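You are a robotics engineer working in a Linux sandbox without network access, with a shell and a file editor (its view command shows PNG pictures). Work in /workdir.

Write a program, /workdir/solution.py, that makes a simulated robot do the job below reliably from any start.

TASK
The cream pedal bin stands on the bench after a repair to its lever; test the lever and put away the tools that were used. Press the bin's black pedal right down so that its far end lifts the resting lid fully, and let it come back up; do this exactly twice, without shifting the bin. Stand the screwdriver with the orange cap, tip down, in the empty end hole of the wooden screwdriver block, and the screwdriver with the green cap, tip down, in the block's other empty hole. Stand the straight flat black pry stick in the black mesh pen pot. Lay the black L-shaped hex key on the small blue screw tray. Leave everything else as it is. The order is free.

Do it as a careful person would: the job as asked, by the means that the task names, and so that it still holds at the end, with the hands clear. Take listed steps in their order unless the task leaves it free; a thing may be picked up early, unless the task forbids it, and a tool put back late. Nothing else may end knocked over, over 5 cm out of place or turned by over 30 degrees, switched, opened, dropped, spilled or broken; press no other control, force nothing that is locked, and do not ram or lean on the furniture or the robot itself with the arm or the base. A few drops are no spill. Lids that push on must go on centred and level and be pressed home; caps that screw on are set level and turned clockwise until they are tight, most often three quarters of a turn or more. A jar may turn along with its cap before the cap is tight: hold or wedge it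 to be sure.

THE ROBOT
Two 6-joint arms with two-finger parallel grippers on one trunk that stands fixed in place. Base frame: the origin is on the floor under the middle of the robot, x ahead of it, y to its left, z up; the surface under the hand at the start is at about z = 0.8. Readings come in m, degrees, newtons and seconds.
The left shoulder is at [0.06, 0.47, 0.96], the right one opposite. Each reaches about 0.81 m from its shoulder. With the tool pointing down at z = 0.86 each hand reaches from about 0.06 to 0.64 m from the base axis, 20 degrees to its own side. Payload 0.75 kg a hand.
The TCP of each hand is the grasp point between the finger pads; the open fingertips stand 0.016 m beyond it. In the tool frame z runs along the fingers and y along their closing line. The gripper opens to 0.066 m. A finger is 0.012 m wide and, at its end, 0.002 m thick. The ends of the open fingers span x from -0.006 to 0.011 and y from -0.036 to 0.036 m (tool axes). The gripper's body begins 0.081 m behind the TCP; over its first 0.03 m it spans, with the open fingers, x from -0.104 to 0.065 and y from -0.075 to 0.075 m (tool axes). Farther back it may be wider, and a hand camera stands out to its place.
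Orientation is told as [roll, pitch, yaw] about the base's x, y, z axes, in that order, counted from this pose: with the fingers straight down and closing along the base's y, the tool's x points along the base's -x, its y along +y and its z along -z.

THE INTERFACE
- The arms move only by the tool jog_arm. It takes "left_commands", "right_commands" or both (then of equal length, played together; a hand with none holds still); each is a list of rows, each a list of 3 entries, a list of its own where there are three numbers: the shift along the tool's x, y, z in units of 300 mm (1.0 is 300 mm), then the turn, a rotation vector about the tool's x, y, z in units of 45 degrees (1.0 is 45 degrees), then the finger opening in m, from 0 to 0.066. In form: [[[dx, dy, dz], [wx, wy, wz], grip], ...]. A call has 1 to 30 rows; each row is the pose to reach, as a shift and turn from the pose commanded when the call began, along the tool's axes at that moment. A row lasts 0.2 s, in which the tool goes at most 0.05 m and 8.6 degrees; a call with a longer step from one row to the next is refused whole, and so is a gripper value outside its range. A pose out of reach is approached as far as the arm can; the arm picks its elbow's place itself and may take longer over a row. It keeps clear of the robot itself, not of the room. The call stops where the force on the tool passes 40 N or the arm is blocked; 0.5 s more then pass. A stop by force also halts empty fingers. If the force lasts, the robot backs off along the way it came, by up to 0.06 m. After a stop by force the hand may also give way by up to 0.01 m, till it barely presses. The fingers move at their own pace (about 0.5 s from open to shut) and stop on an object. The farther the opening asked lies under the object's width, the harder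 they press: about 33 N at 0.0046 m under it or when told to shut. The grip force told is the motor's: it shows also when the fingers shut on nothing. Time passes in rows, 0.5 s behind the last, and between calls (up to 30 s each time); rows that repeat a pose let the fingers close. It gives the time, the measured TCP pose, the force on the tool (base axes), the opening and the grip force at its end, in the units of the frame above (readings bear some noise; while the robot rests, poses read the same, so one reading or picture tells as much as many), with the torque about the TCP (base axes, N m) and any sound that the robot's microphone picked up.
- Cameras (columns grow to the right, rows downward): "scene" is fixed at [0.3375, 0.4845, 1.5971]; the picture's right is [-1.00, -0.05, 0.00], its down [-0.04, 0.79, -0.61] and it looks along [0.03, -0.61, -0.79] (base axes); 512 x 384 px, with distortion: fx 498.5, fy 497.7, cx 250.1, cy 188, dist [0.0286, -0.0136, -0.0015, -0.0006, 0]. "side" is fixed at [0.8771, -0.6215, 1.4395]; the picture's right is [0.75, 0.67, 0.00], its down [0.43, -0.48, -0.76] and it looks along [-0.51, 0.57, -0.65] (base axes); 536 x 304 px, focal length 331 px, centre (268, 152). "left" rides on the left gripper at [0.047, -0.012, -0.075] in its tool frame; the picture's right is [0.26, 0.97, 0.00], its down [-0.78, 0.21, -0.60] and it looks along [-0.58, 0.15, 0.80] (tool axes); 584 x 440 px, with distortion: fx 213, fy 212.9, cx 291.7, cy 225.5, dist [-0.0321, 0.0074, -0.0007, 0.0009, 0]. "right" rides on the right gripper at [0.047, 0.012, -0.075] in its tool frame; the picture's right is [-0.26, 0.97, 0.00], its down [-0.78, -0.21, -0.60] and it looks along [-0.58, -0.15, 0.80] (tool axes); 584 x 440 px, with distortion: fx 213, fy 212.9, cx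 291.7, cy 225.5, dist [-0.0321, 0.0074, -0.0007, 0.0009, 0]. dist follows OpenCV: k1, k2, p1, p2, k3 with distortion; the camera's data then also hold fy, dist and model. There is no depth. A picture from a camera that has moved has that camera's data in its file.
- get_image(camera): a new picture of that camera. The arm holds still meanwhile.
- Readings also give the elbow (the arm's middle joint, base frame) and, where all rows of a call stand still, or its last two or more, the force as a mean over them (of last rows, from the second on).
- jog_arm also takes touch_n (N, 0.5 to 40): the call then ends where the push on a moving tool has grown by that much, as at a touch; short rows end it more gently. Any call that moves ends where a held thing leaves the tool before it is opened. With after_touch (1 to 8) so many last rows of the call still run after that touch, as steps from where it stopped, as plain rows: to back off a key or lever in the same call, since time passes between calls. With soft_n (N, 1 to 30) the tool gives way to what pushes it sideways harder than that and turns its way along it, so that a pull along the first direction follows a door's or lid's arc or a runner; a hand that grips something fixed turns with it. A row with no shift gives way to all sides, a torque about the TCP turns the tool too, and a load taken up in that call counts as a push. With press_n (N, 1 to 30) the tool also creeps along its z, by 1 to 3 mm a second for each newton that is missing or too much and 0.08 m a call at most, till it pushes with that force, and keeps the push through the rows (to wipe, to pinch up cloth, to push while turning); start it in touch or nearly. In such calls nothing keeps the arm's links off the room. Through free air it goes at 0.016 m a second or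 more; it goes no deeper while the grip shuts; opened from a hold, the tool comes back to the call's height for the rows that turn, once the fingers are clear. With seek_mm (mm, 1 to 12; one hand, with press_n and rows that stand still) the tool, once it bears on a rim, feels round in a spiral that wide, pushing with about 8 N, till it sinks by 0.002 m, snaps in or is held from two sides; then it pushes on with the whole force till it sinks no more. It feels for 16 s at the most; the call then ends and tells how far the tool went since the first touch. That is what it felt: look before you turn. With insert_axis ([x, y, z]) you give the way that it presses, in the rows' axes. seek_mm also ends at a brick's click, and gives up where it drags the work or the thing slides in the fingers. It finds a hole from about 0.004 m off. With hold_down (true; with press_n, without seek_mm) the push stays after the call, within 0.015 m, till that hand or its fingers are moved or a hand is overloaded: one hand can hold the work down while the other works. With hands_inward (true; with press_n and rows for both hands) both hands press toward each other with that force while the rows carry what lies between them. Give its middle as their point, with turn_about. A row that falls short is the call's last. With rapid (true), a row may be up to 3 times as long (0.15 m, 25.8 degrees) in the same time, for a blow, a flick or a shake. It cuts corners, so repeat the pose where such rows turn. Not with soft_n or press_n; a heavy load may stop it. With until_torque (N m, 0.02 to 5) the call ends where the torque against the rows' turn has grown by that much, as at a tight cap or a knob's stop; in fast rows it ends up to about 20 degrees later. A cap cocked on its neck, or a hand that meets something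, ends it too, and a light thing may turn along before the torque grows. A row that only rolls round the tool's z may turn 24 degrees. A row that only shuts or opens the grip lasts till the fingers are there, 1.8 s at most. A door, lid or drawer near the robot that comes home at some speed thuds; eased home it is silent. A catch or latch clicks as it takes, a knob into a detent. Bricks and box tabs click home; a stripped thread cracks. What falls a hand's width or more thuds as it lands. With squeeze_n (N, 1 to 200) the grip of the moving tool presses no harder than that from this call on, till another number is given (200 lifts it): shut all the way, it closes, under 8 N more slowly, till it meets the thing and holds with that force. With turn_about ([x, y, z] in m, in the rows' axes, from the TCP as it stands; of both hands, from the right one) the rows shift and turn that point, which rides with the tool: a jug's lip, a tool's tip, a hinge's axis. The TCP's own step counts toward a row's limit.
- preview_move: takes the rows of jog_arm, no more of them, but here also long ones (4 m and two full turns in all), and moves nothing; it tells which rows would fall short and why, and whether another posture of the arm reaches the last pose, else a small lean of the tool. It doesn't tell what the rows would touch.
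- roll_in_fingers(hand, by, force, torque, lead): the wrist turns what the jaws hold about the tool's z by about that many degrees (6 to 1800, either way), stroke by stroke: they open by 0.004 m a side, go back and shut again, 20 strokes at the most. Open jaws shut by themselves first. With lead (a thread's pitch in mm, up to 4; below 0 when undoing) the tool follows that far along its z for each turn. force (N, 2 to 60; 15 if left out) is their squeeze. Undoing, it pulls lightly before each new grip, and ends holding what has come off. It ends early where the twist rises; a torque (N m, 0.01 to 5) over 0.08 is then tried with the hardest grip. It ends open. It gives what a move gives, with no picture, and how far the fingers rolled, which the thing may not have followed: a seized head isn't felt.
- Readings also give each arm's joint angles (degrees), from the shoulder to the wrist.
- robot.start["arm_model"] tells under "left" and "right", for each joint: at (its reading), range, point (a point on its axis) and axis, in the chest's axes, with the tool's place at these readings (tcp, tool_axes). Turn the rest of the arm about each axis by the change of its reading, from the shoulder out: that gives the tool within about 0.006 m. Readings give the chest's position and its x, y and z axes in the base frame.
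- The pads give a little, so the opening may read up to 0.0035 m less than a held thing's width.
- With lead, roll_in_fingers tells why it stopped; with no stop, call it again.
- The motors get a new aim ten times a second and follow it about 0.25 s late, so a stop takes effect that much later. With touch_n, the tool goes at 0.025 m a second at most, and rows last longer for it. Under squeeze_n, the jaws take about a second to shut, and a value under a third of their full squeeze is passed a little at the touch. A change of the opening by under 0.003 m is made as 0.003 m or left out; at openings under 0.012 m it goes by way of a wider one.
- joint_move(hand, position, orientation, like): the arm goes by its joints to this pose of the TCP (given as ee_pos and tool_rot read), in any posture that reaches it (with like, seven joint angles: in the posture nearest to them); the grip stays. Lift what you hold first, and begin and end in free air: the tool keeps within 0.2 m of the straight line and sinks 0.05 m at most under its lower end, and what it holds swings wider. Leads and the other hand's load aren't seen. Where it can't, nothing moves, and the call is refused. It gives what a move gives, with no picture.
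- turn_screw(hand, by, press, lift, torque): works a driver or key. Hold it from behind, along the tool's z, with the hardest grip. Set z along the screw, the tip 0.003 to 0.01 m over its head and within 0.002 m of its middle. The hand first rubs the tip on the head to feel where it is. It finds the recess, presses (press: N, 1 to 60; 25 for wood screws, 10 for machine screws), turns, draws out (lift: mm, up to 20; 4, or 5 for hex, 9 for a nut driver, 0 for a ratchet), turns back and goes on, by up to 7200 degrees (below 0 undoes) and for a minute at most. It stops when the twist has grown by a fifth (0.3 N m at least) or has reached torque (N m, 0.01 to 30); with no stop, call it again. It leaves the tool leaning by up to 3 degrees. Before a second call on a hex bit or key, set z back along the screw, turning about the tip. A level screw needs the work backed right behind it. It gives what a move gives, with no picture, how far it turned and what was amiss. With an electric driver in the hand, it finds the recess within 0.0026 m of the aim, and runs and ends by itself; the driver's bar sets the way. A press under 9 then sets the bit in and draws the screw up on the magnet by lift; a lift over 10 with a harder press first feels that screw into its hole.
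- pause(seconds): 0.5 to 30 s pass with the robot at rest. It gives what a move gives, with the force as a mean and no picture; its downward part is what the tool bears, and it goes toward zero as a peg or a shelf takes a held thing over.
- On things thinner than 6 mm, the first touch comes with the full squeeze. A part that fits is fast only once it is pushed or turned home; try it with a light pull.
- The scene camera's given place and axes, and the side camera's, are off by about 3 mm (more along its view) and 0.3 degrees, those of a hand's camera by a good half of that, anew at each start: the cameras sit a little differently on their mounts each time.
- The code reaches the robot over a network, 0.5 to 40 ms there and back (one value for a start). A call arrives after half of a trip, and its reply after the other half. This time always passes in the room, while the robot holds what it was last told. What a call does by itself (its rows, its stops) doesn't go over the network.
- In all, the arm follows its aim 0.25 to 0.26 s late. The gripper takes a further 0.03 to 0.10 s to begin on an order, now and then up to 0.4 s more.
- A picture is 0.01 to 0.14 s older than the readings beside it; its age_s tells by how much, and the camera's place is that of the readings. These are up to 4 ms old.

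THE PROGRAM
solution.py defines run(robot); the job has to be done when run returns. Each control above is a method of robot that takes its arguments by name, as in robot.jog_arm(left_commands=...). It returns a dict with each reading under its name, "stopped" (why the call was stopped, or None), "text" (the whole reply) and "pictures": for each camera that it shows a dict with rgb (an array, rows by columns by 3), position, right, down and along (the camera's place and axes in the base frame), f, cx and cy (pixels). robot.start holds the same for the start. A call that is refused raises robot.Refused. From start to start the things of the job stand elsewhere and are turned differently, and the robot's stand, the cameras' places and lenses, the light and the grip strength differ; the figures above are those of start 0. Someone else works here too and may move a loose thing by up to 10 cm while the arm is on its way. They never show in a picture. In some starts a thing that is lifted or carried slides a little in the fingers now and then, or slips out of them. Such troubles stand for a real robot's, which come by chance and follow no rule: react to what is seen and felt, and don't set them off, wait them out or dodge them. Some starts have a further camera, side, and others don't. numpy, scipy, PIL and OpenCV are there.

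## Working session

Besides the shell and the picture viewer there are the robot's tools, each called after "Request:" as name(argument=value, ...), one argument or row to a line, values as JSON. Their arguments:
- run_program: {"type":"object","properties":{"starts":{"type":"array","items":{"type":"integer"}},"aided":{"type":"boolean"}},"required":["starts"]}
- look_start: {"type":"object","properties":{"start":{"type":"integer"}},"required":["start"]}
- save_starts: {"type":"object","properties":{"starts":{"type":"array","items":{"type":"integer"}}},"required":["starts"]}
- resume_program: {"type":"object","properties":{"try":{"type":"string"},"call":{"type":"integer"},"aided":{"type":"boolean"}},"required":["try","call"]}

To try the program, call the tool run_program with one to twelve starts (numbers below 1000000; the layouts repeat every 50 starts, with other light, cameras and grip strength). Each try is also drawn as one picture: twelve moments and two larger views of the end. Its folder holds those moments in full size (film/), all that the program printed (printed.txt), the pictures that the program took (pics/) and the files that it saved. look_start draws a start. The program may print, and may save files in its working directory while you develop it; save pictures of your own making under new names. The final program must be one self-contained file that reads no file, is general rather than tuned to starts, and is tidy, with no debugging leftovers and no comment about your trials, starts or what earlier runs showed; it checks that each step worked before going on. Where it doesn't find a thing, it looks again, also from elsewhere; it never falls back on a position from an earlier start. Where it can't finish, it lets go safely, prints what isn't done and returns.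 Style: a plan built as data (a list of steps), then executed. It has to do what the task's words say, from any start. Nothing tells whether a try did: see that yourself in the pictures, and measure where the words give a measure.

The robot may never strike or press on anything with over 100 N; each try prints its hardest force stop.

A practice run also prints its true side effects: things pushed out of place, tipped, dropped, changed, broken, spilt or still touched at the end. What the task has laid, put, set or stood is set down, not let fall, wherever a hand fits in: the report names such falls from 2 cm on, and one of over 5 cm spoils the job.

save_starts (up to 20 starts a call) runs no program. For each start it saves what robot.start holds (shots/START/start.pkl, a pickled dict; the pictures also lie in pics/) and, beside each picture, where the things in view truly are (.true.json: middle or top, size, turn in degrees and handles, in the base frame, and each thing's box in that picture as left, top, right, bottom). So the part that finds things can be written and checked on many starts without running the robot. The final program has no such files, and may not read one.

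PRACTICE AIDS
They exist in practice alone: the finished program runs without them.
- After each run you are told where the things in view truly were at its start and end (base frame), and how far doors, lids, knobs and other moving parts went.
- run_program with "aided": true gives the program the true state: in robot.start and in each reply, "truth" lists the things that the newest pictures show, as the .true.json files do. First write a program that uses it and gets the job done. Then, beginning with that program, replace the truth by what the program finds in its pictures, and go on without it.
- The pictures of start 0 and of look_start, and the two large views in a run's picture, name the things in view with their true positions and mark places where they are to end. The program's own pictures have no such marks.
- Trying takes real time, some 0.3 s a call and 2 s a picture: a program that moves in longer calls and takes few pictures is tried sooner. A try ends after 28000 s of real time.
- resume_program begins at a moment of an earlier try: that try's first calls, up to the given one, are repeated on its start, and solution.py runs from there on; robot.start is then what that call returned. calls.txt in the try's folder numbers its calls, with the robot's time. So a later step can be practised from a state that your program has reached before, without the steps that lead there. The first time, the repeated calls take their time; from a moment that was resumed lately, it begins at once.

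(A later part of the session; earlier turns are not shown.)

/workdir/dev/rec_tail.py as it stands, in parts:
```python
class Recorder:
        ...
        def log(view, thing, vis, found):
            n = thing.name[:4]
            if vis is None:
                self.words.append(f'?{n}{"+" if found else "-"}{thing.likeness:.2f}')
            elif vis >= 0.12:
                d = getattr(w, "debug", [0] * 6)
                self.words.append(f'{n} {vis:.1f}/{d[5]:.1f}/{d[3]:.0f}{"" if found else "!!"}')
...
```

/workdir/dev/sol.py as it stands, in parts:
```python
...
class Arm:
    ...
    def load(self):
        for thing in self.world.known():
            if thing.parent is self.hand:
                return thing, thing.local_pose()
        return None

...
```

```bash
        except (Trouble, robot.Refused) as trouble:
            print(f"Trouble while trying to {step.words}: {trouble}.")
            step.failures += 1
            if not step.done and step.failures < TRIES:
                queue.insert(-1, step)
    for step in plan:
        if not step.done:
            print(f"Not done: {step.words}.")
E
python - <<'E'
def sub(path, old, new):
    s=open(path).read(); assert s.count(old)==1,(path,old,s.count(old)); open(path,'w').write(s.replace(old,new))
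m='/workdir/dev/mock.py'
sub(m,"return set(w.things)","return set(w.things.values())")
sub(m,"arm.glide(tool); return 0.0,True","arm.glide(tool); return 0.0")
sub(m,"        for arm in job.arms.values():\n","        def push(self,arm,tool): arm.glide(shift(-0.024*Z)@tool); self.done=True\n        PressPedal.push=push\n        for arm in job.arms.values():\n            arm.sent=arm.hand.read\n")
sub(m,"'   clutter')","'   clutter','   miss','   rest')")
sub('/workdir/dev/rec_tail.py','    open("code.py", "w").write(open("solution.py").read())\n','')
sub('/workdir/dev/replay.py','code.py','solution.py')
E
bash build.sh; export OMP_NUM_THREADS=1 OPENBLAS_NUM_THREADS=1; (W=70 python mock.py 0 32 8 15 > m1.txt &  W=70 python mock.py 33 36 6 12 > m2.txt; wait); cat m1.txt m2.txt
```

```text
0 6s 111 904 51 press cost 1.26 left [ 0.6 -0.2 -0.8] [-0.7  0.3 -0.6] [-0.  0.  0.]|press cost 1.26 left [ 0.6 -0.2 -0.8] [-0.7  0.3 -0.6] [-0.  0.  0.]|grasp cost 0.01 right [ 0.  0. -1.] [ 1. -0.  0.] [0. 0. 0.]|spot cost 0.00|grasp cost 0.30 right [ 0.5  0.  -0.9] [-0.9  0.  -0.5] [0. 0. 0.]|spot cost 0.29|grasp cost 0.41 right [ 0.5  0.  -0.9] [-0.9  0.  -0.5] [0. 0. 0.]|spot cost 0.40|grasp cost 0.62 left [ 0.  0. -1.] [-1.  0.  0.] [-0.  0.  0.]|spot cost 0.32
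32 7s 113 939 51 press cost 3.24 right [ 0.6  0.5 -0.6] [ 0.6 -0.8  0. ] [-0. -0.  0.]|press cost 3.24 right [ 0.6  0.5 -0.6] [ 0.6 -0.8  0. ] [-0. -0.  0.]|grasp cost 0.00 right [ 0.  0. -1.] [-1. -0.  0.] [ 0. -0.  0.]|spot cost 0.00|grasp cost 0.32 right [ 0.5  0.  -0.9] [-0.9  0.  -0.5] [0. 0. 0.]|spot cost 0.30|grasp cost 1.09 right [ 0.5  0.  -0.9] [-0.9  0.  -0.5] [0. 0. 0.]|spot cost 0.40|grasp cost 0.47 left [ 0.  0. -1.] [1. 0. 0.] [ 0. -0.  0.]|spot cost 0.32
8 6s 111 891 51 press cost 2.17 right [ 0.5  0.4 -0.8] [-0.6 -0.5 -0.6] [-0. -0.  0.]|press cost 2.17 right [ 0.5  0.4 -0.8] [-0.6 -0.5 -0.6] [-0. -0.  0.]|grasp cost 0.01 right [ 0.  0. -1.] [-1. -0.  0.] [0. 0. 0.]|spot cost 0.00|grasp cost 0.26 right [ 0.5  0.  -0.9] [-0.9  0.  -0.5] [0. 0. 0.]|spot cost 0.24|grasp cost 0.41 right [ 0.5  0.  -0.9] [-0.9  0.  -0.5] [0. 0. 0.]|spot cost 0.28|grasp cost 0.50 left [-0.2 -0.  -1. ] [ 1.   0.  -0.2] [0.1 0.  0. ]|spot cost 0.22
15 7s 110 889 51 press cost 1.80 left [ 0.4  0.3 -0.9] [0.7 0.6 0.5] [-0. -0.  0.]|press cost 1.80 left [ 0.4  0.3 -0.9] [0.7 0.6 0.5] [-0. -0.  0.]|grasp cost 0.00 right [ 0.  0. -1.] [-1.  0.  0.] [0. 0. 0.]|spot cost 0.00|grasp cost 0.23 left [ 0.5  0.  -0.9] [-0.9  0.  -0.5] [0. 0. 0.]|spot cost 0.21|grasp cost 0.41 left [ 0.5  0.  -0.9] [-0.9  0.  -0.5] [0. 0. 0.]|spot cost 0.39|grasp cost 0.32 left [ 0.  0. -1.] [ 1. -0.  0.] [ 0. -0.  0.]|spot cost 0.32
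33 7s 110 905 51 press cost 2.86 right [ 0.4  0.7 -0.6] [-0.3 -0.6 -0.8] [-0. -0.  0.]|press cost 2.86 right [ 0.4  0.7 -0.6] [-0.3 -0.6 -0.8] [-0. -0.  0.]|grasp cost 0.04 right [ 0.  0. -1.] [-1. -0.  0.] [ 0. -0.  0.]|spot cost 0.00|grasp cost 0.26 right [ 0.5  0.  -0.9] [-0.9  0.  -0.5] [0. 0. 0.]|spot cost 0.24|grasp cost 0.47 right [ 0.5  0.  -0.9] [-0.9  0.  -0.5] [0. 0. 0.]|spot cost 0.29|grasp cost 0.35 left [ 0.  0. -1.] [1. 0. 0.] [0. 0. 0.]|spot cost 0.32
36 7s 115 943 50 press cost 2.09 left [ 0.4  0.3 -0.9] [0.7 0.6 0.5] [-0. -0.  0.]|press cost 2.09 left [ 0.4  0.3 -0.9] [0.7 0.6 0.5] [-0. -0.  0.]|grasp cost 0.00 right [ 0.  0. -1.] [ 1. -0.  0.] [0. 0. 0.]|spot cost 0.00|grasp cost 0.26 left [ 0.5  0.  -0.9] [-0.9  0.  -0.5] [0. 0. 0.]|spot cost 0.24|grasp cost 0.35 left [ 0.5  0.  -0.9] [-0.9  0.  -0.5] [0. 0. 0.]|spot cost 0.28|grasp cost 0.47 left [ 0.  0. -1.] [1. 0. 0.] [0. 0. 0.]|spot cost 0.32
6 7s 110 908 51 press cost 1.36 left [ 0.5  0.  -0.9] [0.9 0.  0.5] [-0. -0.  0.]|press cost 1.36 left [ 0.5  0.  -0.9] [0.9 0.  0.5] [-0. -0.  0.]|grasp cost 0.01 right [ 0.  0. -1.] [ 1. -0.  0.] [0. 0. 0.]|spot cost 0.00|grasp cost 0.32 right [ 0.5  0.  -0.9] [-0.9  0.  -0.5] [0. 0. 0.]|spot cost 0.30|grasp cost 0.49 right [ 0.5  0.  -0.9] [-0.9  0.  -0.5] [0. 0. 0.]|spot cost 0.41|grasp cost 0.32 left [ 0.  0. -1.] [-1.  0.  0.] [-0.  0.  0.]|spot cost 0.32
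12 6s 108 865 51 press cost 1.14 left [ 0.6 -0.2 -0.8] [-0.7  0.3 -0.6] [-0.  0.  0.]|press cost 1.14 left [ 0.6 -0.2 -0.8] [-0.7  0.3 -0.6] [-0.  0.  0.]|grasp cost 0.03 right [ 0.  0. -1.] [ 1. -0.  0.] [0. 0. 0.]|spot cost 0.00|grasp cost 0.26 right [ 0.5  0.  -0.9] [-0.9  0.  -0.5] [0. 0. 0.]|spot cost 0.24|grasp cost 1.25 right [ 0.5  0.2 -0.8] [-0.9  0.1 -0.5] [ 0. -0.  0.]|spot cost 0.23|grasp cost 0.32 right [ 0.  0. -1.] [ 1. -0.  0.] [ 0. -0.  0.]|spot cost 0.32
```

Request:
run_program(
  starts=[1,32],
)

```text
start 1: the program ran to its end; ended at 591 s after 449 calls; force stops 0; side effects: none; picture: runs/010_start1/film.png
truly, at the start (base frame, m): star driver middle [0.403, 0.02, 0.807], turned -90.0 degrees; orange driver's hole top [0.61, -0.046, 0.805], turned -90.0 degrees; five point driver middle [0.423, -0.1, 0.807], turned -90.0 degrees; green driver's hole top [0.61, -0.082, 0.805], turned -90.0 degrees; nylon pry stick middle [0.325, 0.123, 0.802], turned -122.0 degrees; pen pot middle [0.455, 0.106, 0.849], turned 155.0 degrees; hex key middle [0.511, -0.15, 0.802], turned 8.0 degrees; screw tray middle [0.396, -0.309, 0.804], turned -18.0 degrees; pedal middle [0.569, 0.129, 0.839], turned to -0.0 degrees (shut 0.0, open 6.0); battery link middle [0.436, -0.296, 0.804], turned -10.0 degrees; flat driver middle [0.611, -0.154, 0.872], turned -90.0 degrees; cross driver middle [0.611, -0.118, 0.872], turned -90.0 degrees; driver block middle [0.61, -0.1, 0.821], turned -90.0 degrees
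truly, at the end (base frame, m): star driver middle [0.608, -0.048, 0.872], turned 90.0 degrees; orange driver's hole top [0.61, -0.046, 0.805], turned -90.0 degrees; five point driver middle [0.608, -0.084, 0.872], turned 90.0 degrees; green driver's hole top [0.61, -0.082, 0.805], turned -90.0 degrees; nylon pry stick middle [0.48, 0.087, 0.862], turned 13.0 degrees; pen pot middle [0.473, 0.085, 0.849], turned 163.0 degrees; hex key middle [0.394, -0.322, 0.805], turned -38.0 degrees; screw tray middle [0.394, -0.311, 0.804], turned -18.0 degrees; pedal middle [0.569, 0.129, 0.839], turned to -0.0 degrees (shut 0.0, open 6.0); fault note middle [0.5, 0.45, 0.8], turned -90.0 degrees; battery link middle [0.434, -0.298, 0.804], turned -10.0 degrees
truly, parts that move: pedal turns from 0 (shut) to 6 (open) degrees: -0 at the start, -0 to 6.5 on the way, -0 at the end; pedal bin lid turns from 0 (shut) to 94 (open) degrees: -0 at the start, -0 to 25.1 on the way, -0 at the end; glue drying box lid turns from 0 (shut) to 100 (open) degrees: -0 at the start, -0 to -0 on the way, -0 at the end; laptop lid turns from 0 (shut) to 125 (open) degrees: -0 at the start, -0 to -0 on the way, -0 at the end
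/0
   rest [  -0.6   -1.7 -112. ]
   spot cost 0.21
   [401] left bloc 0.6/1.0/0 blue 0.9/1.0/0 yell 0.7/1.0/0 oran 0.9/1.0/0 gree 0.9/1.0/0 bin 0.4/0.9/0 pry  0.1/1.0/0
      settle [-0.2  3.2 -4.8] [-0.25 -0.15 -0.66 -0.57  0.29  0.34]
      settle [-0.6 -0.7  2.6] [-0.32  0.11 -0.5  -0.19  0.14  0.43]
   [407] left blue 0.4/1.0/0 yell 0.4/0.9/1 oran 0.6/1.0/0 gree 0.6/1.0/0 bin 0.2/0.9/0 pry  0.2/1.0/0
   doubt 8.1 True False
   [410] right pen  0.7/1.0/0 bin 0.2/1.0/0 pry  0.5/0.7/0
   doubt 3.0 True True
   miss [  -0.6   -2.  -116.4]
      low [ 0.2 -0.4 -2.5] trail 2.5 [ 2.2 -5.1  4.6]
      low [ 0.4 -0.8 -6.2] trail 3.8 [ 2.5 -3.5  5.9]
      low [  0.1  -0.8 -10.1] trail 4.9 [ 0.6 -2.6  5.7]
      low [  0.   -0.6 -14.4] trail 5.6 [ 0.4 -2.2  6.2]
      low [ -0.   -0.1 -19.4] trail 5.6 [ 0.8 -2.9  5.5]
      low [ -0.2  -0.3 -24.4] trail 5.6 [ 0.5 -2.4  6. ]
      low [  0.   -0.6 -29.3] trail 5.7 [ 0.9 -2.3  6. ]
      low [  0.   -0.6 -34.5] trail 5.5 [ 0.5 -2.   6.2]
      low [ -0.3  -0.3 -39.2] trail 5.8 [ 0.9 -2.5  6.9]
      low [ -0.4  -0.6 -44.4] trail 5.6 [ 1.6 -2.3  5.3]
      low [  0.2  -1.1 -49.3] trail 5.7 [-0.2 -2.2  5.4]
      low [  0.2  -1.2 -54.4] trail 5.6 [ 0.6 -3.6  5.7]
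      low [  0.1  -0.5 -59. ] trail 6.0 [ 0.6 -2.9  5.1]
      low [ -0.1  -0.5 -64. ] trail 6.0 [ 1.2 -2.2  6.2]
      low [ -0.   -1.4 -69. ] trail 6.0 [ 0.5 -3.5  5.3]
      low [  0.2  -1.4 -74.2] trail 5.8 [ 0.6 -3.4  6.9]
      low [  0.   -0.5 -79.4] trail 5.6 [ 0.2 -2.8  5.2]
      low [ -0.   -1.2 -84.3] trail 5.7 [-0.3 -3.6  5.5]
      low [  1.2  -0.6 -89.6] trail 5.4 [ 0.2 -1.8  5.8]
      low [  1.4  -0.3 -94.2] trail 5.8 [ 0.8 -2.8  5.4]
      low [  1.1  -0.1 -99.8] trail 5.2 [ 0.6 -2.3  5.1]
      low [   1.6   -0.6 -105.2] trail 4.8 [ 0.4 -3.1  5.4]
      low [   1.7   -1.  -109.7] trail 5.3 [ 1.3 -2.5  6.1]
      low [   1.6   -0.5 -114.3] trail 5.7 [ 0.3 -1.7  5.8]
      low [   1.8   -0.8 -119.2] trail 5.8 [ 0.5 -1.8  5.3]
      low [   1.7   -0.7 -124. ] trail 6.0 [ 1.7 -2.5  5.3]
      low [   3.1   -1.2 -125.6] trail 9.4 [ 1.5 -1.8  7.4]
      low [   5.2   -0.7 -126.2] trail 13.8 [ 1.7 -3.3  9.8]
   [442] left bloc 0.6/1.0/0 blue 0.2/1.0/0 yell 0.2/1.0/0 oran 0.6/0.9/0 gree 0.4/1.0/0 bin 0.5/0.9/0
   rest [-5.2 -2.8 10.1]
   [446] left bloc 0.8/0.9/0 blue 0.3/1.0/0 yell 0.2/1.0/0 oran 0.8/1.0/0 gree 0.4/1.0/0 pen  0.4/1.0/0 bin 0.4/0.9/0 pry  0.3/1.0/0
   after True [0.0121 0.0042 0.0596] [-0.39 -0.12 -0.92]
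== take the hands clear

start 32: the program ran to its end; ended at 632 s after 490 calls; force stops 0; side effects: none; picture: runs/010_start32/film.png
truly, at the start (base frame, m): star driver middle [0.353, 0.02, 0.807], turned -90.0 degrees; orange driver's hole top [0.56, -0.046, 0.805], turned -90.0 degrees; five point driver middle [0.372, -0.1, 0.807], turned -90.0 degrees; green driver's hole top [0.56, -0.082, 0.805], turned -90.0 degrees; nylon pry stick middle [0.292, -0.011, 0.802], turned 5.0 degrees; pen pot middle [0.429, 0.139, 0.849], turned 170.0 degrees; hex key middle [0.29, -0.263, 0.802], turned 2.0 degrees; screw tray middle [0.452, -0.411, 0.804], turned -98.0 degrees; pedal middle [0.519, 0.129, 0.839], turned to -0.0 degrees (shut 0.0, open 6.0); flat driver middle [0.561, -0.154, 0.872], turned -90.0 degrees; cross driver middle [0.561, -0.118, 0.872], turned -90.0 degrees; driver block middle [0.56, -0.1, 0.821], turned -90.0 degrees; pedal bin lid middle [0.659, 0.18, 1.163], turned to -0.0 degrees (shut 0.0, open 94.0); battery link middle [0.471, -0.448, 0.804], turned -90.0 degrees; pedal bin middle [0.66, 0.18, 0.972], turned -70.0 degrees
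truly, at the end (base frame, m): star driver middle [0.56, -0.048, 0.872], turned 46.0 degrees; orange driver's hole top [0.559, -0.046, 0.805], turned -90.0 degrees; five point driver middle [0.557, -0.084, 0.872], turned 107.0 degrees; green driver's hole top [0.559, -0.082, 0.805], turned -90.0 degrees; nylon pry stick middle [0.435, 0.137, 0.862], turned 177.0 degrees; pen pot middle [0.429, 0.139, 0.849], turned 170.0 degrees; hex key middle [0.413, -0.4, 0.805], turned 62.0 degrees; screw tray middle [0.449, -0.41, 0.804], turned -98.0 degrees; pedal middle [0.519, 0.129, 0.839], turned to -0.0 degrees (shut 0.0, open 6.0); battery link middle [0.469, -0.447, 0.804], turned -90.0 degrees
truly, parts that move: pedal turns from 0 (shut) to 6 (open) degrees: -0 at the start, -0 to 6.5 on the way, -0 at the end; pedal bin lid turns from 0 (shut) to 94 (open) degrees: -0 at the start, -0 to 10.5 on the way, -0 at the end; laptop lid turns from 0 (shut) to 125 (open) degrees: -0 at the start, -0 to -0 on the way, -0 at the end; glue drying box power key slides from 0 (shut) to 2 (open) mm: -0 at the start, -0 to -0 on the way, -0 at the end
1.  3.2 4.8]
   [436] right blue 0.6/1.0/0 yell 0.6/1.0/1 oran 0.4/1.0/0 gree 0.2/1.0/0 ?pen -0.81
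   rest [  0.   -1.6 -41.1]
   spot cost 0.52
   [439] right bloc 0.3/1.0/0 blue 0.9/1.0/1 yell 0.8/1.0/1 oran 0.4/1.0/0 gree 0.9/1.0/0 bin 0.3/0.9/0 pry  0.1/0.9/0!! ?pen -0.81
      settle [-5.9 -1.8 -4.7] [-0.24 -0.53  0.19  0.32 -0.12  0.13]
      settle [ 0.7 -0.4  0.8] [-0.19 -0.63  0.54  0.11 -0.32  0.5 ]
      settle [-0.2 -1.2 -1.7] [-0.19 -0.52 -0.06  0.61 -0.11 -0.11]
      settle [-1.2  1.8 -0. ] [-0.35 -0.65  0.22  0.4  -0.27  0.01]
      settle [1.3 0.1 1. ] [-0.18 -0.37 -0.22  0.64  0.4  -0.17]
      settle [-0.3 -0.8  0.8] [-0.21 -0.55  0.4   0.17 -0.29  0.38]
   [453] right blue 0.3/1.0/1 yell 0.5/1.0/1 oran 0.4/1.0/0 ?pen -0.81
   doubt 1.6 True True
   [456] left scre 1.0/0.8/0 bloc 0.8/0.9/0 oran 0.4/1.0/1 gree 0.4/0.9/0 pen  0.5/1.0/0 pry  0.6/1.0/0 hex  0.8/0.7/2 ?pen +0.81
   doubt 1.0 True True
   miss [  0.7  -1.3 -44.2]
      settle [-1.3 -0.9 -5.5] [-0.19 -0.32 -0.39  1.    0.29 -0.33]
      settle [-0.1  0.1  1.1] [-0.22 -0.4   0.02  0.71 -0.08 -0.05]
   [463] right bloc 0.1/0.7/2!! blue 0.3/1.0/0 yell 0.5/1.0/0 oran 0.4/1.0/0 ?pen -0.81
   miss [  0.2   0.2 -48. ]
      low [ 0.3 -0.2 -2.6] trail 0.4 [0.7 0.1 4.6]
      low [ 0.3 -0.2 -5. ] trail 1.0 [2.3 3.2 5.4]
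      low [ 0.1 -0.5 -7.6] trail 1.4 [2.  3.3 5.6]
      low [  0.1   0.  -10.7] trail 1.3 [3.4 2.1 5.1]
      low [ -0.3  -0.4 -13.3] trail 1.7 [0.2 0.1 4.9]
      low [ -0.6  -0.5 -17.7] trail 0.3 [1.9 2.2 5.9]
      low [ -0.1  -0.3 -20.2] trail 0.8 [2.8 2.6 6. ]
      low [ -0.2   0.2 -22.2] trail 1.8 [1.9 3.2 5.3]
      low [ -0.8  -0.2 -25.5] trail 1.5 [1.3 3.4 6. ]
      low [ -0.7   0.1 -28. ] trail 2.0 [1.3 2.1 5. ]
      low [ -0.4   0.5 -30.9] trail 2.1 [1.7 3.8 5.9]
      low [ -0.9   0.2 -34.6] trail 1.4 [-0.9 -0.5  5.2]
      low [ -0.7   0.5 -37.2] trail 1.8 [2.1 2.8 4.7]
      low [ -0.5   0.3 -40.1] trail 1.9 [1.  2.4 5.6]
      low [ -0.4   0.3 -43.4] trail 1.6 [2.7 3.6 5.2]
      low [ -0.4   0.7 -46.3] trail 1.7 [1.5 3.3 5.5]
      low [  0.4   0.8 -46.6] trail 4.4 [2.9 4.6 6.9]
      low [  1.9   1.1 -46.9] trail 7.1 [6.8 9.4 8.5]
   [483] right bloc 0.2/1.0/0 blue 0.7/1.0/0 yell 0.3/1.0/0 oran 0.4/1.0/0 gree 0.5/1.0/0 bin 0.1/0.9/0 ?pen -0.81
   rest [-0.2 -0.2 -0.4]
   [487] right bloc 0.4/1.0/0 blue 0.7/1.0/0 yell 0.7/1.0/0 oran 0.8/1.0/2 gree 0.7/1.0/0 ?pen -0.81
   after True [-0.0509  0.0021  0.1345] [-0.03 -0.02 -1.  ]
== take the hands clear
```

```bash
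cd /workdir; cut -c1-200 runs/010_start1/printed.txt | head -120; ls runs/010_start1/pics | head -30; ls runs/010_start32/pics | head -30
```

```text
   [0] left ?scre-0.00 ?bloc-0.00 ?oran+1.00 ?gree-0.00 ?pen +0.83 ?bin+1.00 ?pry +1.00 ?hex +0.75
   [0] right oran 0.9/1.0/2 pen  0.3/1.0/1 pry  0.8/1.0/0 hex  1.0/0.2/1!! hex  1.0/0.2/1!! ?scre+0.91 ?bloc-0.00 ?gree-0.00 ?pen +0.83 ?hex +1.00
== look over the bench
   [3] right scre 0.8/1.0/2 oran 0.9/1.0/0 pen  0.3/1.0/0 pry  1.0/0.8/0 hex  1.0/1.0/0 ?bloc+0.97 ?gree+1.00 ?pen +0.83
   [6] right scre 1.0/1.0/1 bloc 0.9/0.9/0 blue 0.9/1.0/3 yell 0.9/1.0/2 oran 0.1/1.0/0 gree 0.7/1.0/1 pen  0.4/1.0/0 bin 0.3/1.0/2 hex  1.0/1.0/0 ?pen +0.83
   [8] right scre 1.0/1.0/0 gree 0.9/1.0/1 hex  0.6/1.0/2 ?pen -0.83
   [11] left scre 0.4/0.9/1 bloc 0.1/1.0/0 oran 0.8/1.0/0 gree 0.8/1.0/0 pen  0.5/1.0/0 bin 0.5/0.9/0 pry  1.0/0.8/0 ?pen +0.83
   [13] left bloc 0.7/1.0/1 blue 0.2/1.0/0 yell 0.3/1.0/0 oran 0.4/1.0/1 gree 0.3/1.0/0 pen  0.5/1.0/0 bin 0.6/0.9/0 pry  0.3/0.6/0!! hex  1.0/1.0/0 ?pen +0.83
   [15] left oran 0.9/1.0/1 gree 0.2/0.9/0 pen  0.4/1.0/0 bin 0.3/0.9/0 pry  0.7/0.8/0 hex  0.6/1.0/2 ?pen +0.83
== press the pedal the first time
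   press cost 2.68 left [ 0.13 -0.75 -0.64] [-0.11  0.63 -0.77] [-0.006  0.028  0.044]
   [17] left bloc 0.8/1.0/2 blue 0.6/1.0/1 pen  0.2/1.0/0 bin 0.3/0.9/0 hex  0.5/0.8/0 ?pen +0.83
      settle [-2.4  2.6 -5.3] [-0.29  0.02 -0.37 -0.43  0.35  0.47]
      settle [0.1 0.4 0.2] [-0.37  0.   -0.28 -0.65  0.16  0.47]
   [23] left bloc 0.2/1.0/0 bin 0.2/0.8/0 hex  0.6/0.9/0 ?pen -0.83
      low [-0.2  0.3 -2.8] trail 0.2 [2.2 0.2 5.8]
      low [-0.4  0.6 -5.8] trail 0.2 [ 2.1 -0.6  6.5]
      low [-0.2  0.5 -8.7] trail 0.3 [ 3.6 -0.3  5.2]
      low [ -0.2   0.6 -11.7] trail 0.3 [ 2.8 -0.5  4.9]
      low [  0.4   0.5 -12.4] trail 2.6 [-0.2  0.3  7.1]
      low [  1.1  -0.1 -12.2] trail 5.8 [ 2.  -0.9  8.3]
      low [  1.3  -0.3 -12.2] trail 8.8 [3.9 0.  9.1]
      low [  1.2  -0.5 -12.2] trail 11.8 [ 3.7 -0.7  9.3]
      low [  1.4  -0.7 -12.4] trail 14.6 [ 5.1 -1.6 12. ]
      low [  1.6  -0.8 -12.3] trail 17.7 [ 3.5 -1.7 14. ]
      low [  1.8  -1.  -12.3] trail 20.7 [ 5.  -2.1 15. ]
      low [  2.   -1.1 -12.4] trail 23.6 [ 4.4 -1.3 15.8]
      low [  2.   -1.2 -12.9] trail 26.1 [ 3.5 -1.2 17.9]
      low [  1.1  -1.  -14.7] trail 27.3 [ 3.4 -2.7 18.5]
      low [  1.   -0.6 -18.2] trail 26.8 [ 1.9 -1.1 18.4]
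      low [  0.8  -0.6 -22.7] trail 25.3 [ 2.7 -1.6 17.3]
      low [ -0.5  -0.1 -29.4] trail 21.6 [-4.5  2.  17.1]
      low [ -2.5   0.5 -39.7] trail 14.3 [-4.2  2.1 13.7]
      low [ -0.7  -0.1 -41.3] trail 15.7 [-10.2   4.8  16. ]
      low [  0.   -0.3 -41. ] trail 19.0 [-9.2  3.7 18.2]
      low [  1.   -0.8 -40.9] trail 22.1 [-4.1  2.7 18.2]
   [52] left bloc 0.9/1.0/0 blue 0.1/1.0/0 yell 0.1/1.0/0 pen  0.1/1.0/0 bin 0.2/0.9/0 hex  0.6/0.9/0 ?pen +0.83
== press the pedal the second time
   press cost 2.67 left [ 0.13 -0.75 -0.64] [-0.11  0.63 -0.77] [-0.006  0.028  0.044]
   [55] left bloc 0.8/1.0/0 blue 0.6/1.0/0 pen  0.2/1.0/0 bin 0.3/0.9/0 hex  0.5/0.8/0 ?pen +0.83
      settle [-2.3  1.8 -4.5] [-0.16 -0.12 -0.12 -0.78  0.21  0.5 ]
      settle [ 0.2  1.  -0.2] [-0.28 -0.12 -0.16 -0.76  0.16  0.65]
   [61] left bloc 0.2/1.0/0 bin 0.2/0.8/0 hex  0.6/0.9/0 ?pen -0.83
      low [-0.5  0.5 -4.1] trail -1.1 [-1.6  0.7  5. ]
      low [-0.2  0.5 -7.4] trail -1.4 [-0.2  1.7  5.6]
      low [  0.1   0.3 -10.1] trail -1.1 [-0.3  0.4  5.9]
      low [  0.2   0.6 -12.7] trail -0.7 [-0.5  0.9  5.2]
      low [  0.8   0.1 -12.8] trail 2.2 [-2.7  2.4  7.5]
      low [  1.4  -0.2 -13. ] trail 5.0 [1.3 0.5 8.1]
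      low [  2.4  -0.1 -13.2] trail 7.8 [ 1.2 -2.1  8. ]
      low [  2.3  -0.4 -13.2] trail 10.8 [ 2.5 -1.5 11.1]
      low [  2.2  -0.6 -13.2] trail 13.8 [ 4.4 -2.2 10.9]
      low [  2.4  -0.6 -13.1] trail 16.9 [ 4.  -1.1 13.1]
      low [  2.7  -0.9 -12.9] trail 20.1 [ 3.7 -2.5 14.2]
      low [  2.7  -1.  -12.9] trail 23.1 [ 4.  -1.2 16.2]
      low [  2.3  -1.  -13.7] trail 25.3 [ 4.9 -1.7 17.5]
      low [  1.9  -0.8 -15.4] trail 26.6 [ 3.1 -2.7 17. ]
      low [  1.5  -0.6 -18.7] trail 26.3 [ 2.4 -0.9 18.8]
      low [  1.3  -0.6 -22.9] trail 25.1 [ 2.9 -1.6 17.9]
      low [  0.4  -0.1 -28.6] trail 22.4 [ 0.9  0.3 15.2]
      low [ -1.2   0.4 -37.2] trail 16.8 [-2.4  1.6 13. ]
      low [ -1.4   0.3 -42. ] trail 15.0 [-10.    4.9  15.1]
      low [  0.   -0.4 -41.9] trail 18.1 [-10.5   3.3  17.2]
      low [  1.1  -1.1 -41.6] trail 21.4 [-7.4  2.1 18.7]
      low [  1.7  -1.5 -41.7] trail 24.3 [-3.5  0.7 18.7]
   [91] left scre 0.2/0.9/2 bloc 0.9/1.0/2 blue 0.1/0.6/0!! yell 0.1/1.0/0 pen  0.1/1.0/0 bin 0.2/0.8/0 hex  0.6/0.9/1 ?pen +0.83
== lay the hex key on the screw tray
   grasp cost 0.65 right [ 0.24 -0.   -0.97] [0.97 0.   0.24] [0.005 0.    0.013]
   [96] right scre 0.2/1.0/0 bloc 0.4/0.9/0 gree 0.8/0.9/2 hex  0.9/1.0/0 ?pen -0.83
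   [98] right scre 0.2/1.0/0 gree 0.8/0.9/1 hex  0.9/1.0/0 ?pen -0.83
      settle [-0.6  0.1 -2.2] [-0.13 -0.01 -0.43  0.3   0.21 -0.05]
      low [ 0.3  0.8 -3.3] trail -0.3 [3.5 2.3 6.3]
      low [ 0.1  0.4 -6.3] trail -0.3 [4.6 1.8 6.3]
      low [-0.5  0.7 -9.7] trail -0.7 [1.  0.1 6.1]
      low [ -0.5   0.9 -12.3] trail -0.3 [1.8 1.  4.6]
      low [ -0.4   1.1 -14.8] trail 0.2 [4.  2.4 5.7]
      low [ -0.2   1.1 -17.5] trail 0.5 [4.3 2.3 5.6]
      low [ -0.1   1.3 -18.8] trail 2.2 [2.1 1.7 8.4]
      low [  0.1   1.4 -19. ] trail 5.0 [ 3.8  2.6 14. ]
   grip 0.0047 height 1.2
   [113] right scre 0.2/1.0/1 pry  0.1/1.0/0 hex  0.5/1.0/0 ?pen -0.83
   [115] right scre 0.9/1.0/1 hex  0.5/1.0/1 ?pen -0.83
   clutter {1: np.int64(954), -1: np.int64(0)}
   spot cost 0.00
   [117] right scre 0.6/1.0/1 hex  0.5/1.0/0 ?pen -0.83
      settle [-5.4 -1.  -3.7] [-0.13 -0.32 -0.29  0.38  0.01 -0.31]
      settle [-0.4  0.3  1.1] [-0.2  -0.02 -0.51  0.46  0.21 -0.38]
   [123] right scre 0.5/1.0/0 hex  0.4/1.0/0 ?pen -0.83
   doubt 0.5 True True
   miss [ -0.2   0.3 -30.2]
      low [-0.2  0.5 -2.3] trail 0.7 [1.4 0.3 6. ]
      low [-0.8  0.6 -5.5] trail 0.5 [2.7 0.5 7.3]
      low [-0.5  0.8 -8.5] trail 0.5 [3.6 1.  6.6]
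      low [ -0.4   1.1 -10.5] trail 1.5 [2.  0.9 6.4]
      low [ -1.6   0.3 -14.1] trail 0.9 [3.2 1.6 6.8]
      low [ -1.2   0.7 -17.5] trail 0.5 [2.7 1.8 5.7]
      low [ -0.9   1.2 -20.3] trail 0.7 [2.8 0.4 6.8]
      low [ -0.4   0.3 -23.7] trail 0.3 [3.7 1.7 6.4]
      low [ -0.5   0.1 -25.9] trail 1.1 [2.3 1.5 6. ]
      low [ -0.4   0.4 -28.8] trail 1.2 [3.8 2.2 7. ]
      low [  0.5   0.6 -29.9] trail 3.1 [ 1.7  1.7 12.5]
      low [  1.    0.5 -30.4] trail 5.6 [ 2.8  2.8 21.5]
   [137] right scre 0.5/1.0/2 ?pen -0.83
   rest [-0.5 -0.1  0.4]
   [141] right scre 0.9/1.0/10 hex  0.9/1.0/0 ?pen -0.83
   after True [-0.0015 -0.0244  0.0054] [ 0.94 -0.34 -0.01]
== stand the green screwdriver in the inner hole
   grasp cost 0.39 right [ 0.5  -0.   -0.87] [-0.87 -0.   -0.5 ] [0.028 0.    0.011]
   [145] right scre 0.4/1.0/1 bloc 0.9/1.0/2 blue 1.0/1.0/0 yell 1.0/1.0/0 oran 0.1/1.0/0 gree 0.9/1.0/0 hex  0.3/1.0/0 ?pen -0.83
   [147] right bloc 1.0/0.8/0 blue 0.9/1.0/1 yell 1.0/1.0/0 oran 0.1/1.0/0 gree 0.8/1.0/0 hex  0.2/0.9/0 ?pen -0.83
      settle [-0.5 -1.2 -2.3] [-0.17 -0.15 -0.5   0.33  0.37 -0.27]
      settle [-0.3  0.6  0.8] [-0.31 -0.08 -0.51  0.64  0.31 -0.35]
      low [-0.4  0.2 -1.9] trail 1.1 [1.5 3.8 6.5]
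      low [-0.7  0.3 -5.1] trail 0.9 [2.6 3.5 6.1]
      low [-0.5  0.4 -8.7] trail 0.3 [2.5 2.2 6. ]
      low [ -0.8   0.6 -11.8] trail 0.2 [2.4 3.2 5.7]
      low [ -0.7   0.7 -14.6] trail 0.4 [1.9 4.2 6.2]
      low [ -0.7   1.1 -16.2] trail 1.8 [-0.5  0.8  9.5]
      low [ -0.5   1.2 -16.2] trail 4.8 [ 0.2  2.2 10.9]
   grip 0.0125 height 1.0
000_left.json
000_left.png
000_right.json
000_right.png
000_scene.json
000_scene.png
000_side.json
000_side.png
004_right.json
004_right.png
008_right.json
008_right.png
010_right.json
010_right.png
014_left.json
014_left.png
017_left.json
017_left.png
019_left.json
019_left.png
022_left.json
022_left.png
029_left.json
029_left.png
030_scene.json
030_scene.png
031_side.json
031_side.png
055_scene.json
055_scene.png
000_left.json
000_left.png
000_right.json
000_right.png
000_scene.json
000_scene.png
000_side.json
000_side.png
004_right.json
004_right.png
006_right.json
006_right.png
009_right.json
009_right.png
013_left.json
013_left.png
015_left.json
015_left.png
017_left.json
017_left.png
023_right.json
023_right.png
030_right.json
030_right.png
031_scene.json
031_scene.png
032_side.json
032_side.png
066_scene.json
066_scene.png
```

View /workdir/runs/010_start32/film.png

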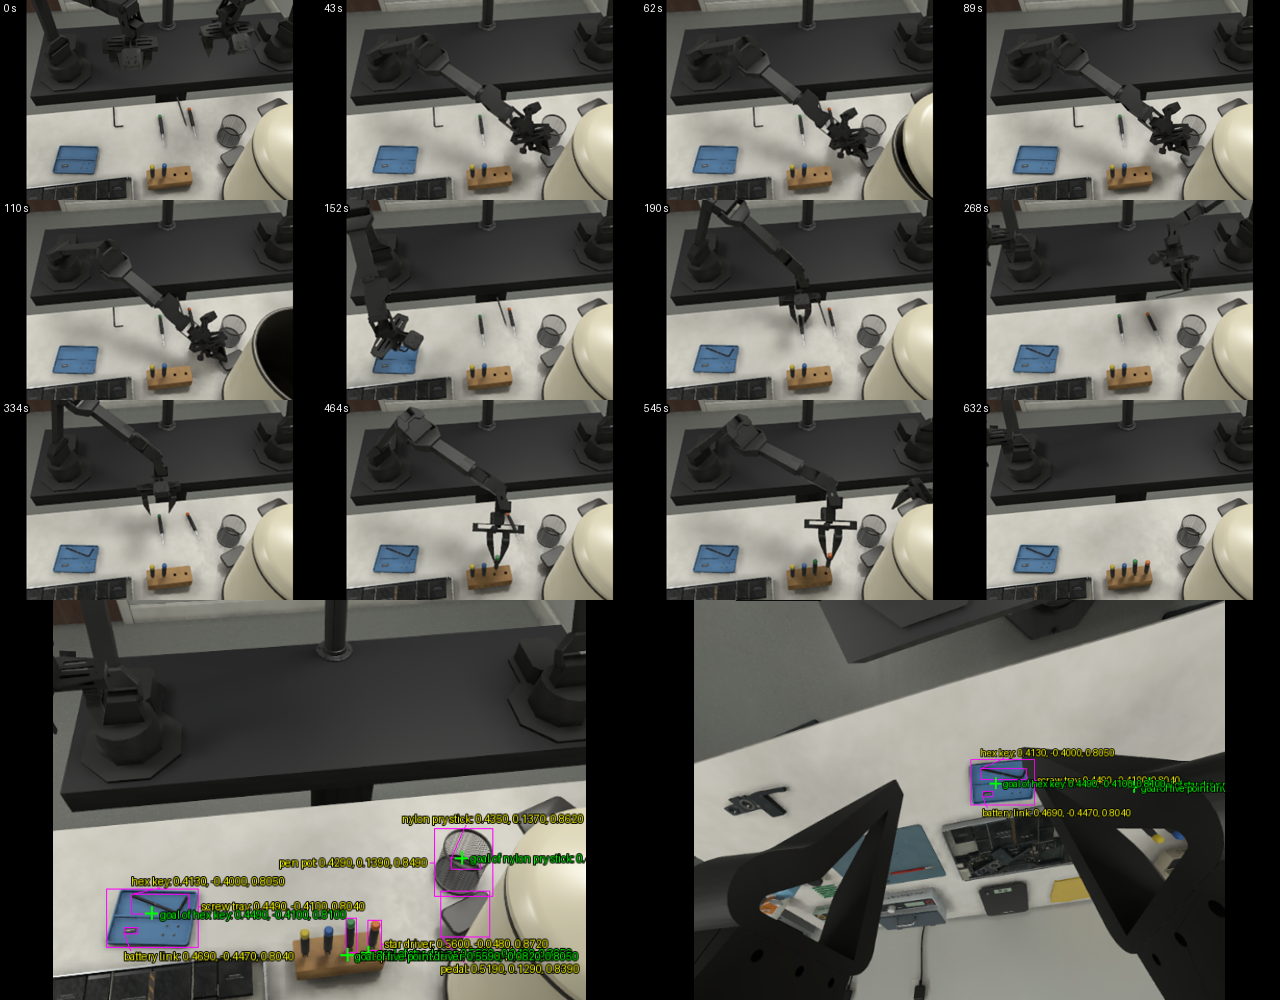

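```bash
cd /workdir/dev; python - <<'E'
import pickle,cv2,numpy as np
rows=[]
for r in ('010_start1','010_start32'):
    L=pickle.load(open(f'/workdir/runs/{r}/log.pkl','rb'))
    for cam in ('side','scene'):
        ims=[cv2.resize(o['pictures'][cam]['rgb'],(450,300)) for n,kw,o in L if n=='get_image' and kw['camera']==cam]
        rows.append(np.hstack(ims[:4]))
cv2.imwrite('s1.png',np.vstack(rows)[...,::-1])
E
grep -v -E "      (low|settle)" ../runs/010_start32/printed.txt | cut -c1-170 | tail -n +20
```

```text
== lay the hex key on the screw tray
   grasp cost 0.00 right [ 0. -0. -1.] [-1. -0. -0.] [0.016 0.    0.014]
   [111] right scre 0.4/1.0/0 bloc 0.2/1.0/1 yell 0.2/1.0/0 gree 0.2/1.0/1 hex  0.9/1.0/0 ?pen -0.81
   [113] right scre 0.4/1.0/1 bloc 0.2/1.0/0 hex  0.9/1.0/1 ?pen -0.81
   grip 0.0048 height -0.6
   [128] right hex  0.4/1.0/4 ?pen -0.81
   [130] right scre 0.9/1.0/1 bloc 0.2/1.0/0 hex  0.4/1.0/0 ?pen -0.81
   clutter {1: np.int64(448), -1: np.int64(706)}
   spot cost 0.00
   [132] right scre 0.6/1.0/3 oran 0.2/1.0/1 gree 0.4/0.9/1 pry  0.3/0.9/0 hex  0.4/1.0/0 ?pen -0.81
   [137] right scre 0.5/1.0/1 oran 0.2/1.0/0 gree 0.3/1.0/0 pry  0.3/0.9/0 hex  0.4/1.0/0 ?pen -0.81
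   doubt 0.9 True True
   miss [  0.    0.5 -31.4]
   [151] right scre 0.5/1.0/1 oran 0.1/0.9/0 gree 0.2/1.0/0 ?pen -0.81
   rest [-0.8 -1.4 -1.7]
   [155] right scre 0.6/1.0/10 bloc 0.5/1.0/2 hex  0.9/1.0/1 ?pen -0.81
   after True [-0.0013  0.023   0.0059] [ 0.94 -0.34 -0.02]
== stand the green screwdriver in the inner hole
   grasp cost 0.28 right [ 0.5  -0.   -0.87] [-0.87 -0.   -0.5 ] [0.028 0.    0.011]
   [158] right scre 0.4/1.0/1 bloc 0.9/1.0/0 blue 1.0/1.0/2 yell 1.0/1.0/0 oran 0.1/1.0/0 gree 0.9/1.0/0 pry  0.2/0.9/0 hex  0.8/0.9/3 ?pen -0.81
   [160] right scre 0.2/1.0/0 bloc 0.9/0.9/0 blue 0.9/1.0/0 yell 0.9/1.0/0 gree 0.8/1.0/0 pry  0.7/1.0/0 hex  0.2/0.8/0 ?pen -0.81
   grip 0.0126 height 1.4
   STOP clock: 197.5
left_ee_pos: [0.2558, 0.4752, 1.1012]
left_tool_rot: [0.9, 0.3, -3.1]
left_ft_force: [0.0, 0.3, 0.1]
left_moment: [0.0, 0.0, 0.02]
left_gripper_width: 0.0661
left_grip_force: 0.0
left_joint angles: [-0.6, -30.1, 0.0, 110.2, -1.0, 100.1, -3.9]
left_elbow: [-0.0391, 0.4689, 1.2489]
right_ee_pos: [0.3351, -0.1064, 0.8375]
right_tool_rot: [0.7, -27.9, -2.0]
right_ft_force: [-2.1, -5.0, -0.4]
right_moment: [0.28, -0.1, 0.25]
right_gripper_width: 0.0
right_grip_force: 26.1
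right_joint angles: [63.5, 24.5, 0.0, 105.8, -37.9, 43.3, 92.0]
right_elbow: [0.1401, -0.3098, 1.2079]
right joints
Trouble while trying to stand the green screwdriver in the inner hole: the right arm stopped: stopped in row 6 (right hand): the held thing left the tool; the commanded p
== stand the orange screwdriver in the end hole
   grasp cost 0.68 right [ 0.5  -0.   -0.87] [-0.87 -0.   -0.5 ] [0.018 0.    0.011]
   [180] right scre 0.2/1.0/0 bloc 0.7/0.9/0 blue 1.0/1.0/0 yell 0.6/1.0/0 oran 0.9/1.0/0 gree 0.8/1.0/0 pen  0.2/0.9/0 bin 0.2/0.8/0 pry  0.5/1.0/0 hex  0.4/0.7/0 ?gree+
   [182] right bloc 0.7/0.7/0 blue 0.9/1.0/0 yell 0.7/1.0/0 oran 0.8/1.0/0 gree 0.6/0.9/0 bin 0.2/0.9/0 pry  0.6/1.0/0 ?gree+0.66 ?pen -0.81
   grip 0.0123 height 1.5
   [196] right scre 0.3/1.0/0 bloc 0.3/0.8/3 oran 0.4/0.9/0 gree 0.7/0.9/1 pen  0.2/0.9/0 pry  0.3/1.0/0 hex  0.4/0.8/3 ?gree+0.66 ?pen +0.81
   spot cost 0.00
   STOP clock: 226.1
left_ee_pos: [0.2558, 0.4752, 1.1012]
left_tool_rot: [0.9, 0.3, -3.1]
left_ft_force: [-0.3, 0.6, -0.2]
left_moment: [0.0, 0.02, 0.04]
left_gripper_width: 0.0661
left_grip_force: 0.0
left_joint angles: [-0.6, -30.1, 0.0, 110.2, -1.0, 100.1, -3.9]
left_elbow: [-0.0391, 0.4689, 1.2489]
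right_ee_pos: [0.3422, 0.0046, 0.8672]
right_tool_rot: [-17.9, -29.7, 36.7]
right_ft_force: [-2.4, -7.4, -0.3]
right_moment: [0.18, -0.07, 0.24]
right_gripper_width: 0.0
right_grip_force: 23.3
right_joint angles: [70.0, 37.0, 0.0, 79.0, -38.6, 55.6, 58.1]
right_elbow: [0.1379, -0.256, 1.164]
right join
Trouble while trying to stand the orange screwdriver in the end hole: the right arm stopped: stopped in row 5 (right hand): the held thing left the tool; the commanded po
== stand the pry stick in the pen pot
   grasp cost 1.20 left [ 0.  0. -1.] [-1.  0. -0.] [-0.048 -0.     0.014]
   [206] left bloc 0.7/1.0/1 oran 0.9/0.9/24!! oran 0.9/0.9/24 pen  0.3/1.0/0 bin 0.2/0.9/0 pry  0.8/1.0/0 ?oran+0.74 ?gree-0.66 ?pen +0.81
   [208] left bloc 0.6/1.0/0 oran 0.8/1.0/0 pen  0.2/1.0/0 pry  0.9/1.0/0 ?oran+1.00 ?gree-0.66 ?pen +0.81
   grip 0.0048 height 2.0
   [223] left pry  0.2/1.0/0 ?gree-0.66 ?pen -0.81
   spot cost 0.30
   [227] left scre 0.7/1.0/1 bloc 0.6/1.0/2 blue 0.7/1.0/1 yell 0.7/1.0/0 bin 0.2/0.9/0 pry  0.1/0.9/0 hex  0.8/1.0/0 ?gree-0.66 ?pen -0.81
   [233] left scre 0.1/1.0/0 blue 0.3/1.0/1 yell 0.3/1.0/0 pry  0.2/0.9/0 hex  0.1/1.0/0 ?gree-0.66 ?pen -0.81
   doubt 9.4 True False
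   [236] right oran 0.9/1.0/3 pen  0.7/1.0/0 bin 0.1/1.0/0 pry  0.5/1.0/2 ?gree-0.66 ?pen +0.81
   doubt 2.2 True True
   miss [  -8.7   -0.9 -115.6]
   [241] left scre 0.2/1.0/0 blue 0.4/1.0/0 yell 0.4/0.9/0 pry  0.2/1.0/0 hex  0.3/1.0/0 ?gree-0.66 ?pen -0.81
   miss [  -0.9    1.5 -125.8]
   [269] left bloc 0.8/0.9/1 blue 0.3/1.0/0 yell 0.2/0.9/0 bin 0.2/0.9/0 pry  0.2/1.0/0 ?gree-0.66 ?pen -0.81
   rest [-3.9  0.3 -0.8]
   [273] left bloc 0.8/1.0/0 blue 0.3/1.0/0 yell 0.2/1.0/0 oran 0.3/1.0/0 pen  0.5/1.0/0 bin 0.3/1.0/0 pry  0.3/0.8/1!! pry  0.3/0.8/1 ?gree-0.66 ?pen +0.81
   after True [ 0.0062 -0.0026  0.0674] [-0.36 -0.   -0.93]
== stand the green screwdriver in the inner hole
   grasp cost 0.31 right [ 0.5  -0.   -0.87] [-0.87 -0.   -0.5 ] [0.028 0.    0.011]
   [278] right scre 0.5/1.0/0 bloc 0.9/1.0/0 blue 1.0/1.0/1 yell 1.0/1.0/0 oran 0.3/1.0/0 gree 0.9/1.0/0 hex  0.8/0.9/1 ?gree+1.00 ?pen -0.81
   [280] right scre 0.2/1.0/0 bloc 0.9/0.8/1 blue 0.9/1.0/0 yell 1.0/1.0/0 oran 0.4/1.0/0 gree 0.8/1.0/0 hex  0.1/0.8/0 ?pen -0.81
   grip 0.0126 height 1.0
   [297] right scre 0.3/1.0/0 blue 0.5/1.0/0 yell 0.9/1.0/0 oran 0.2/1.0/0 gree 0.5/0.8/0 hex  0.5/0.8/0 ?pen -0.81
   spot cost 0.29
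   [300] right scre 0.1/1.0/1 bloc 0.2/1.0/0 blue 0.9/1.0/1 yell 0.8/1.0/1 gree 0.5/1.0/1 bin 0.2/0.9/0 pry  0.2/1.0/5 ?pen -0.81
   [308] right blue 0.3/1.0/0 yell 0.6/1.0/0 gree 0.5/1.0/0 ?pen -0.81
   doubt 1.6 True True
   [311] left scre 0.5/0.9/5 bloc 0.9/0.9/5 blue 0.1/1.0/0 oran 0.6/1.0/2 gree 0.4/1.0/1 pen  0.4/1.0/0 pry  0.5/1.0/0 hex  0.8/0.7/0!! hex  0.8/0.7/0 ?pen +0.81
   doubt 1.2 True True
   [314] left bloc 0.7/0.9/1 gree 0.4/1.0/1 ?pen -0.81
   doubt 1.0 True True
   miss [  1.3  -0.1 -40.9]
   [322] right bloc 0.1/1.0/1!! blue 0.3/1.0/0 yell 0.5/1.0/0 gree 0.5/1.0/0 ?pen -0.81
   miss [  0.    0.1 -48.6]
   [340] right blue 0.6/1.0/0 yell 0.8/1.0/0 gree 0.5/1.0/0 ?pen -0.81
   rest [-0.1 -1.  -7.9]
   spot cost 0.39
   [343] right scre 0.1/1.0/0 bloc 0.2/1.0/0 blue 0.9/1.0/3 yell 0.8/1.0/2 gree 0.5/1.0/0 bin 0.2/0.9/0 pry  0.2/0.9/0 ?pen -0.81
   [357] right blue 0.2/0.9/3 yell 0.5/0.9/1 gree 0.5/1.0/0 ?pen -0.81
   doubt 1.5 True True
   [360] left scre 0.5/0.9/1 bloc 0.9/0.9/4 blue 0.2/0.8/0 oran 0.6/1.0/3 gree 0.4/1.0/2 pen  0.4/1.0/0 pry  0.6/1.0/0 hex  0.8/0.6/0!! hex  0.8/0.6/0!! ?pen +0.81
   doubt 1.2 True True
   [363] left bloc 0.7/1.0/1 gree 0.4/1.0/2 ?pen -0.81
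   doubt 1.0 True True
   miss [ -0.3  -1.5 -42.2]
   [367] right blue 0.2/1.0/0 yell 0.5/1.0/1 gree 0.5/1.0/0 ?pen -0.81
   miss [  0.1   0.4 -53. ]
   [389] right blue 0.6/1.0/1 yell 0.8/1.0/2 gree 0.5/1.0/0 bin 0.1/0.9/0 ?pen -0.81
   rest [ 0.2 -0.4 -1.2]
   [393] right bloc 0.7/1.0/0 blue 0.9/1.0/1 yell 0.7/1.0/1 gree 0.8/1.0/4 ?pen -0.81
   after True [-0.0148 -0.0048  0.1337] [-0.03  0.04 -1.  ]
== stand the orange screwdriver in the end hole
   grasp cost 0.56 right [ 0.5  -0.   -0.87] [-0.87 -0.   -0.5 ] [0.018 0.    0.011]
   [397] right bloc 0.5/0.9/0 oran 0.9/1.0/0 gree 0.8/1.0/0 pen  0.2/1.0/0 bin 0.2/0.9/0 pry  0.1/0.9/0!! ?pen +0.81
   [399] right bloc 0.5/0.8/1 oran 0.8/1.0/1 gree 0.9/1.0/0 bin 0.2/0.8/0 ?pen -0.81
   grip 0.0126 height 0.9
   [414] right oran 0.4/0.9/0 pen  0.1/1.0/0 ?pen +0.81
   spot cost 0.44
   [417] right bloc 0.3/1.0/0 blue 0.9/1.0/1 yell 0.8/0.9/1 oran 0.4/1.0/1 gree 0.8/1.0/0 ?pen -0.81
   [427] right bloc 0.1/1.0/0 blue 0.6/1.0/1 yell 0.6/1.0/1 oran 0.4/1.0/0 gree 0.2/1.0/0 ?pen -0.81
   doubt 1.8 True True
   [430] left scre 0.8/0.8/0 bloc 0.8/0.9/1 oran 0.4/1.0/1 gree 0.3/0.9/0 pen  0.5/1.0/0 pry  0.6/0.9/0 hex  0.9/0.8/2 ?pen +0.81
   doubt 1.0 True True
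   miss [ -0.1  -1.  -42.6]
   [436] right blue 0.6/1.0/0 yell 0.6/1.0/1 oran 0.4/1.0/0 gree 0.2/1.0/0 ?pen -0.81
   rest [  0.   -1.6 -41.1]
   spot cost 0.52
   [439] right bloc 0.3/1.0/0 blue 0.9/1.0/1 yell 0.8/1.0/1 oran 0.4/1.0/0 gree 0.9/1.0/0 bin 0.3/0.9/0 pry  0.1/0.9/0!! ?pen -0.81
   [453] right blue 0.3/1.0/1 yell 0.5/1.0/1 oran 0.4/1.0/0 ?pen -0.81
   doubt 1.6 True True
   [456] left scre 1.0/0.8/0 bloc 0.8/0.9/0 oran 0.4/1.0/1 gree 0.4/0.9/0 pen  0.5/1.0/0 pry  0.6/1.0/0 hex  0.8/0.7/2 ?pen +0.81
   doubt 1.0 True True
   miss [  0.7  -1.3 -44.2]
   [463] right bloc 0.1/0.7/2!! blue 0.3/1.0/0 yell 0.5/1.0/0 oran 0.4/1.0/0 ?pen -0.81
   miss [  0.2   0.2 -48. ]
   [483] right bloc 0.2/1.0/0 blue 0.7/1.0/0 yell 0.3/1.0/0 oran 0.4/1.0/0 gree 0.5/1.0/0 bin 0.1/0.9/0 ?pen -0.81
   rest [-0.2 -0.2 -0.4]
   [487] right bloc 0.4/1.0/0 blue 0.7/1.0/0 yell 0.7/1.0/0 oran 0.8/1.0/2 gree 0.7/1.0/0 ?pen -0.81
   after True [-0.0509  0.0021  0.1345] [-0.03 -0.02 -1.  ]
== take the hands clear
```

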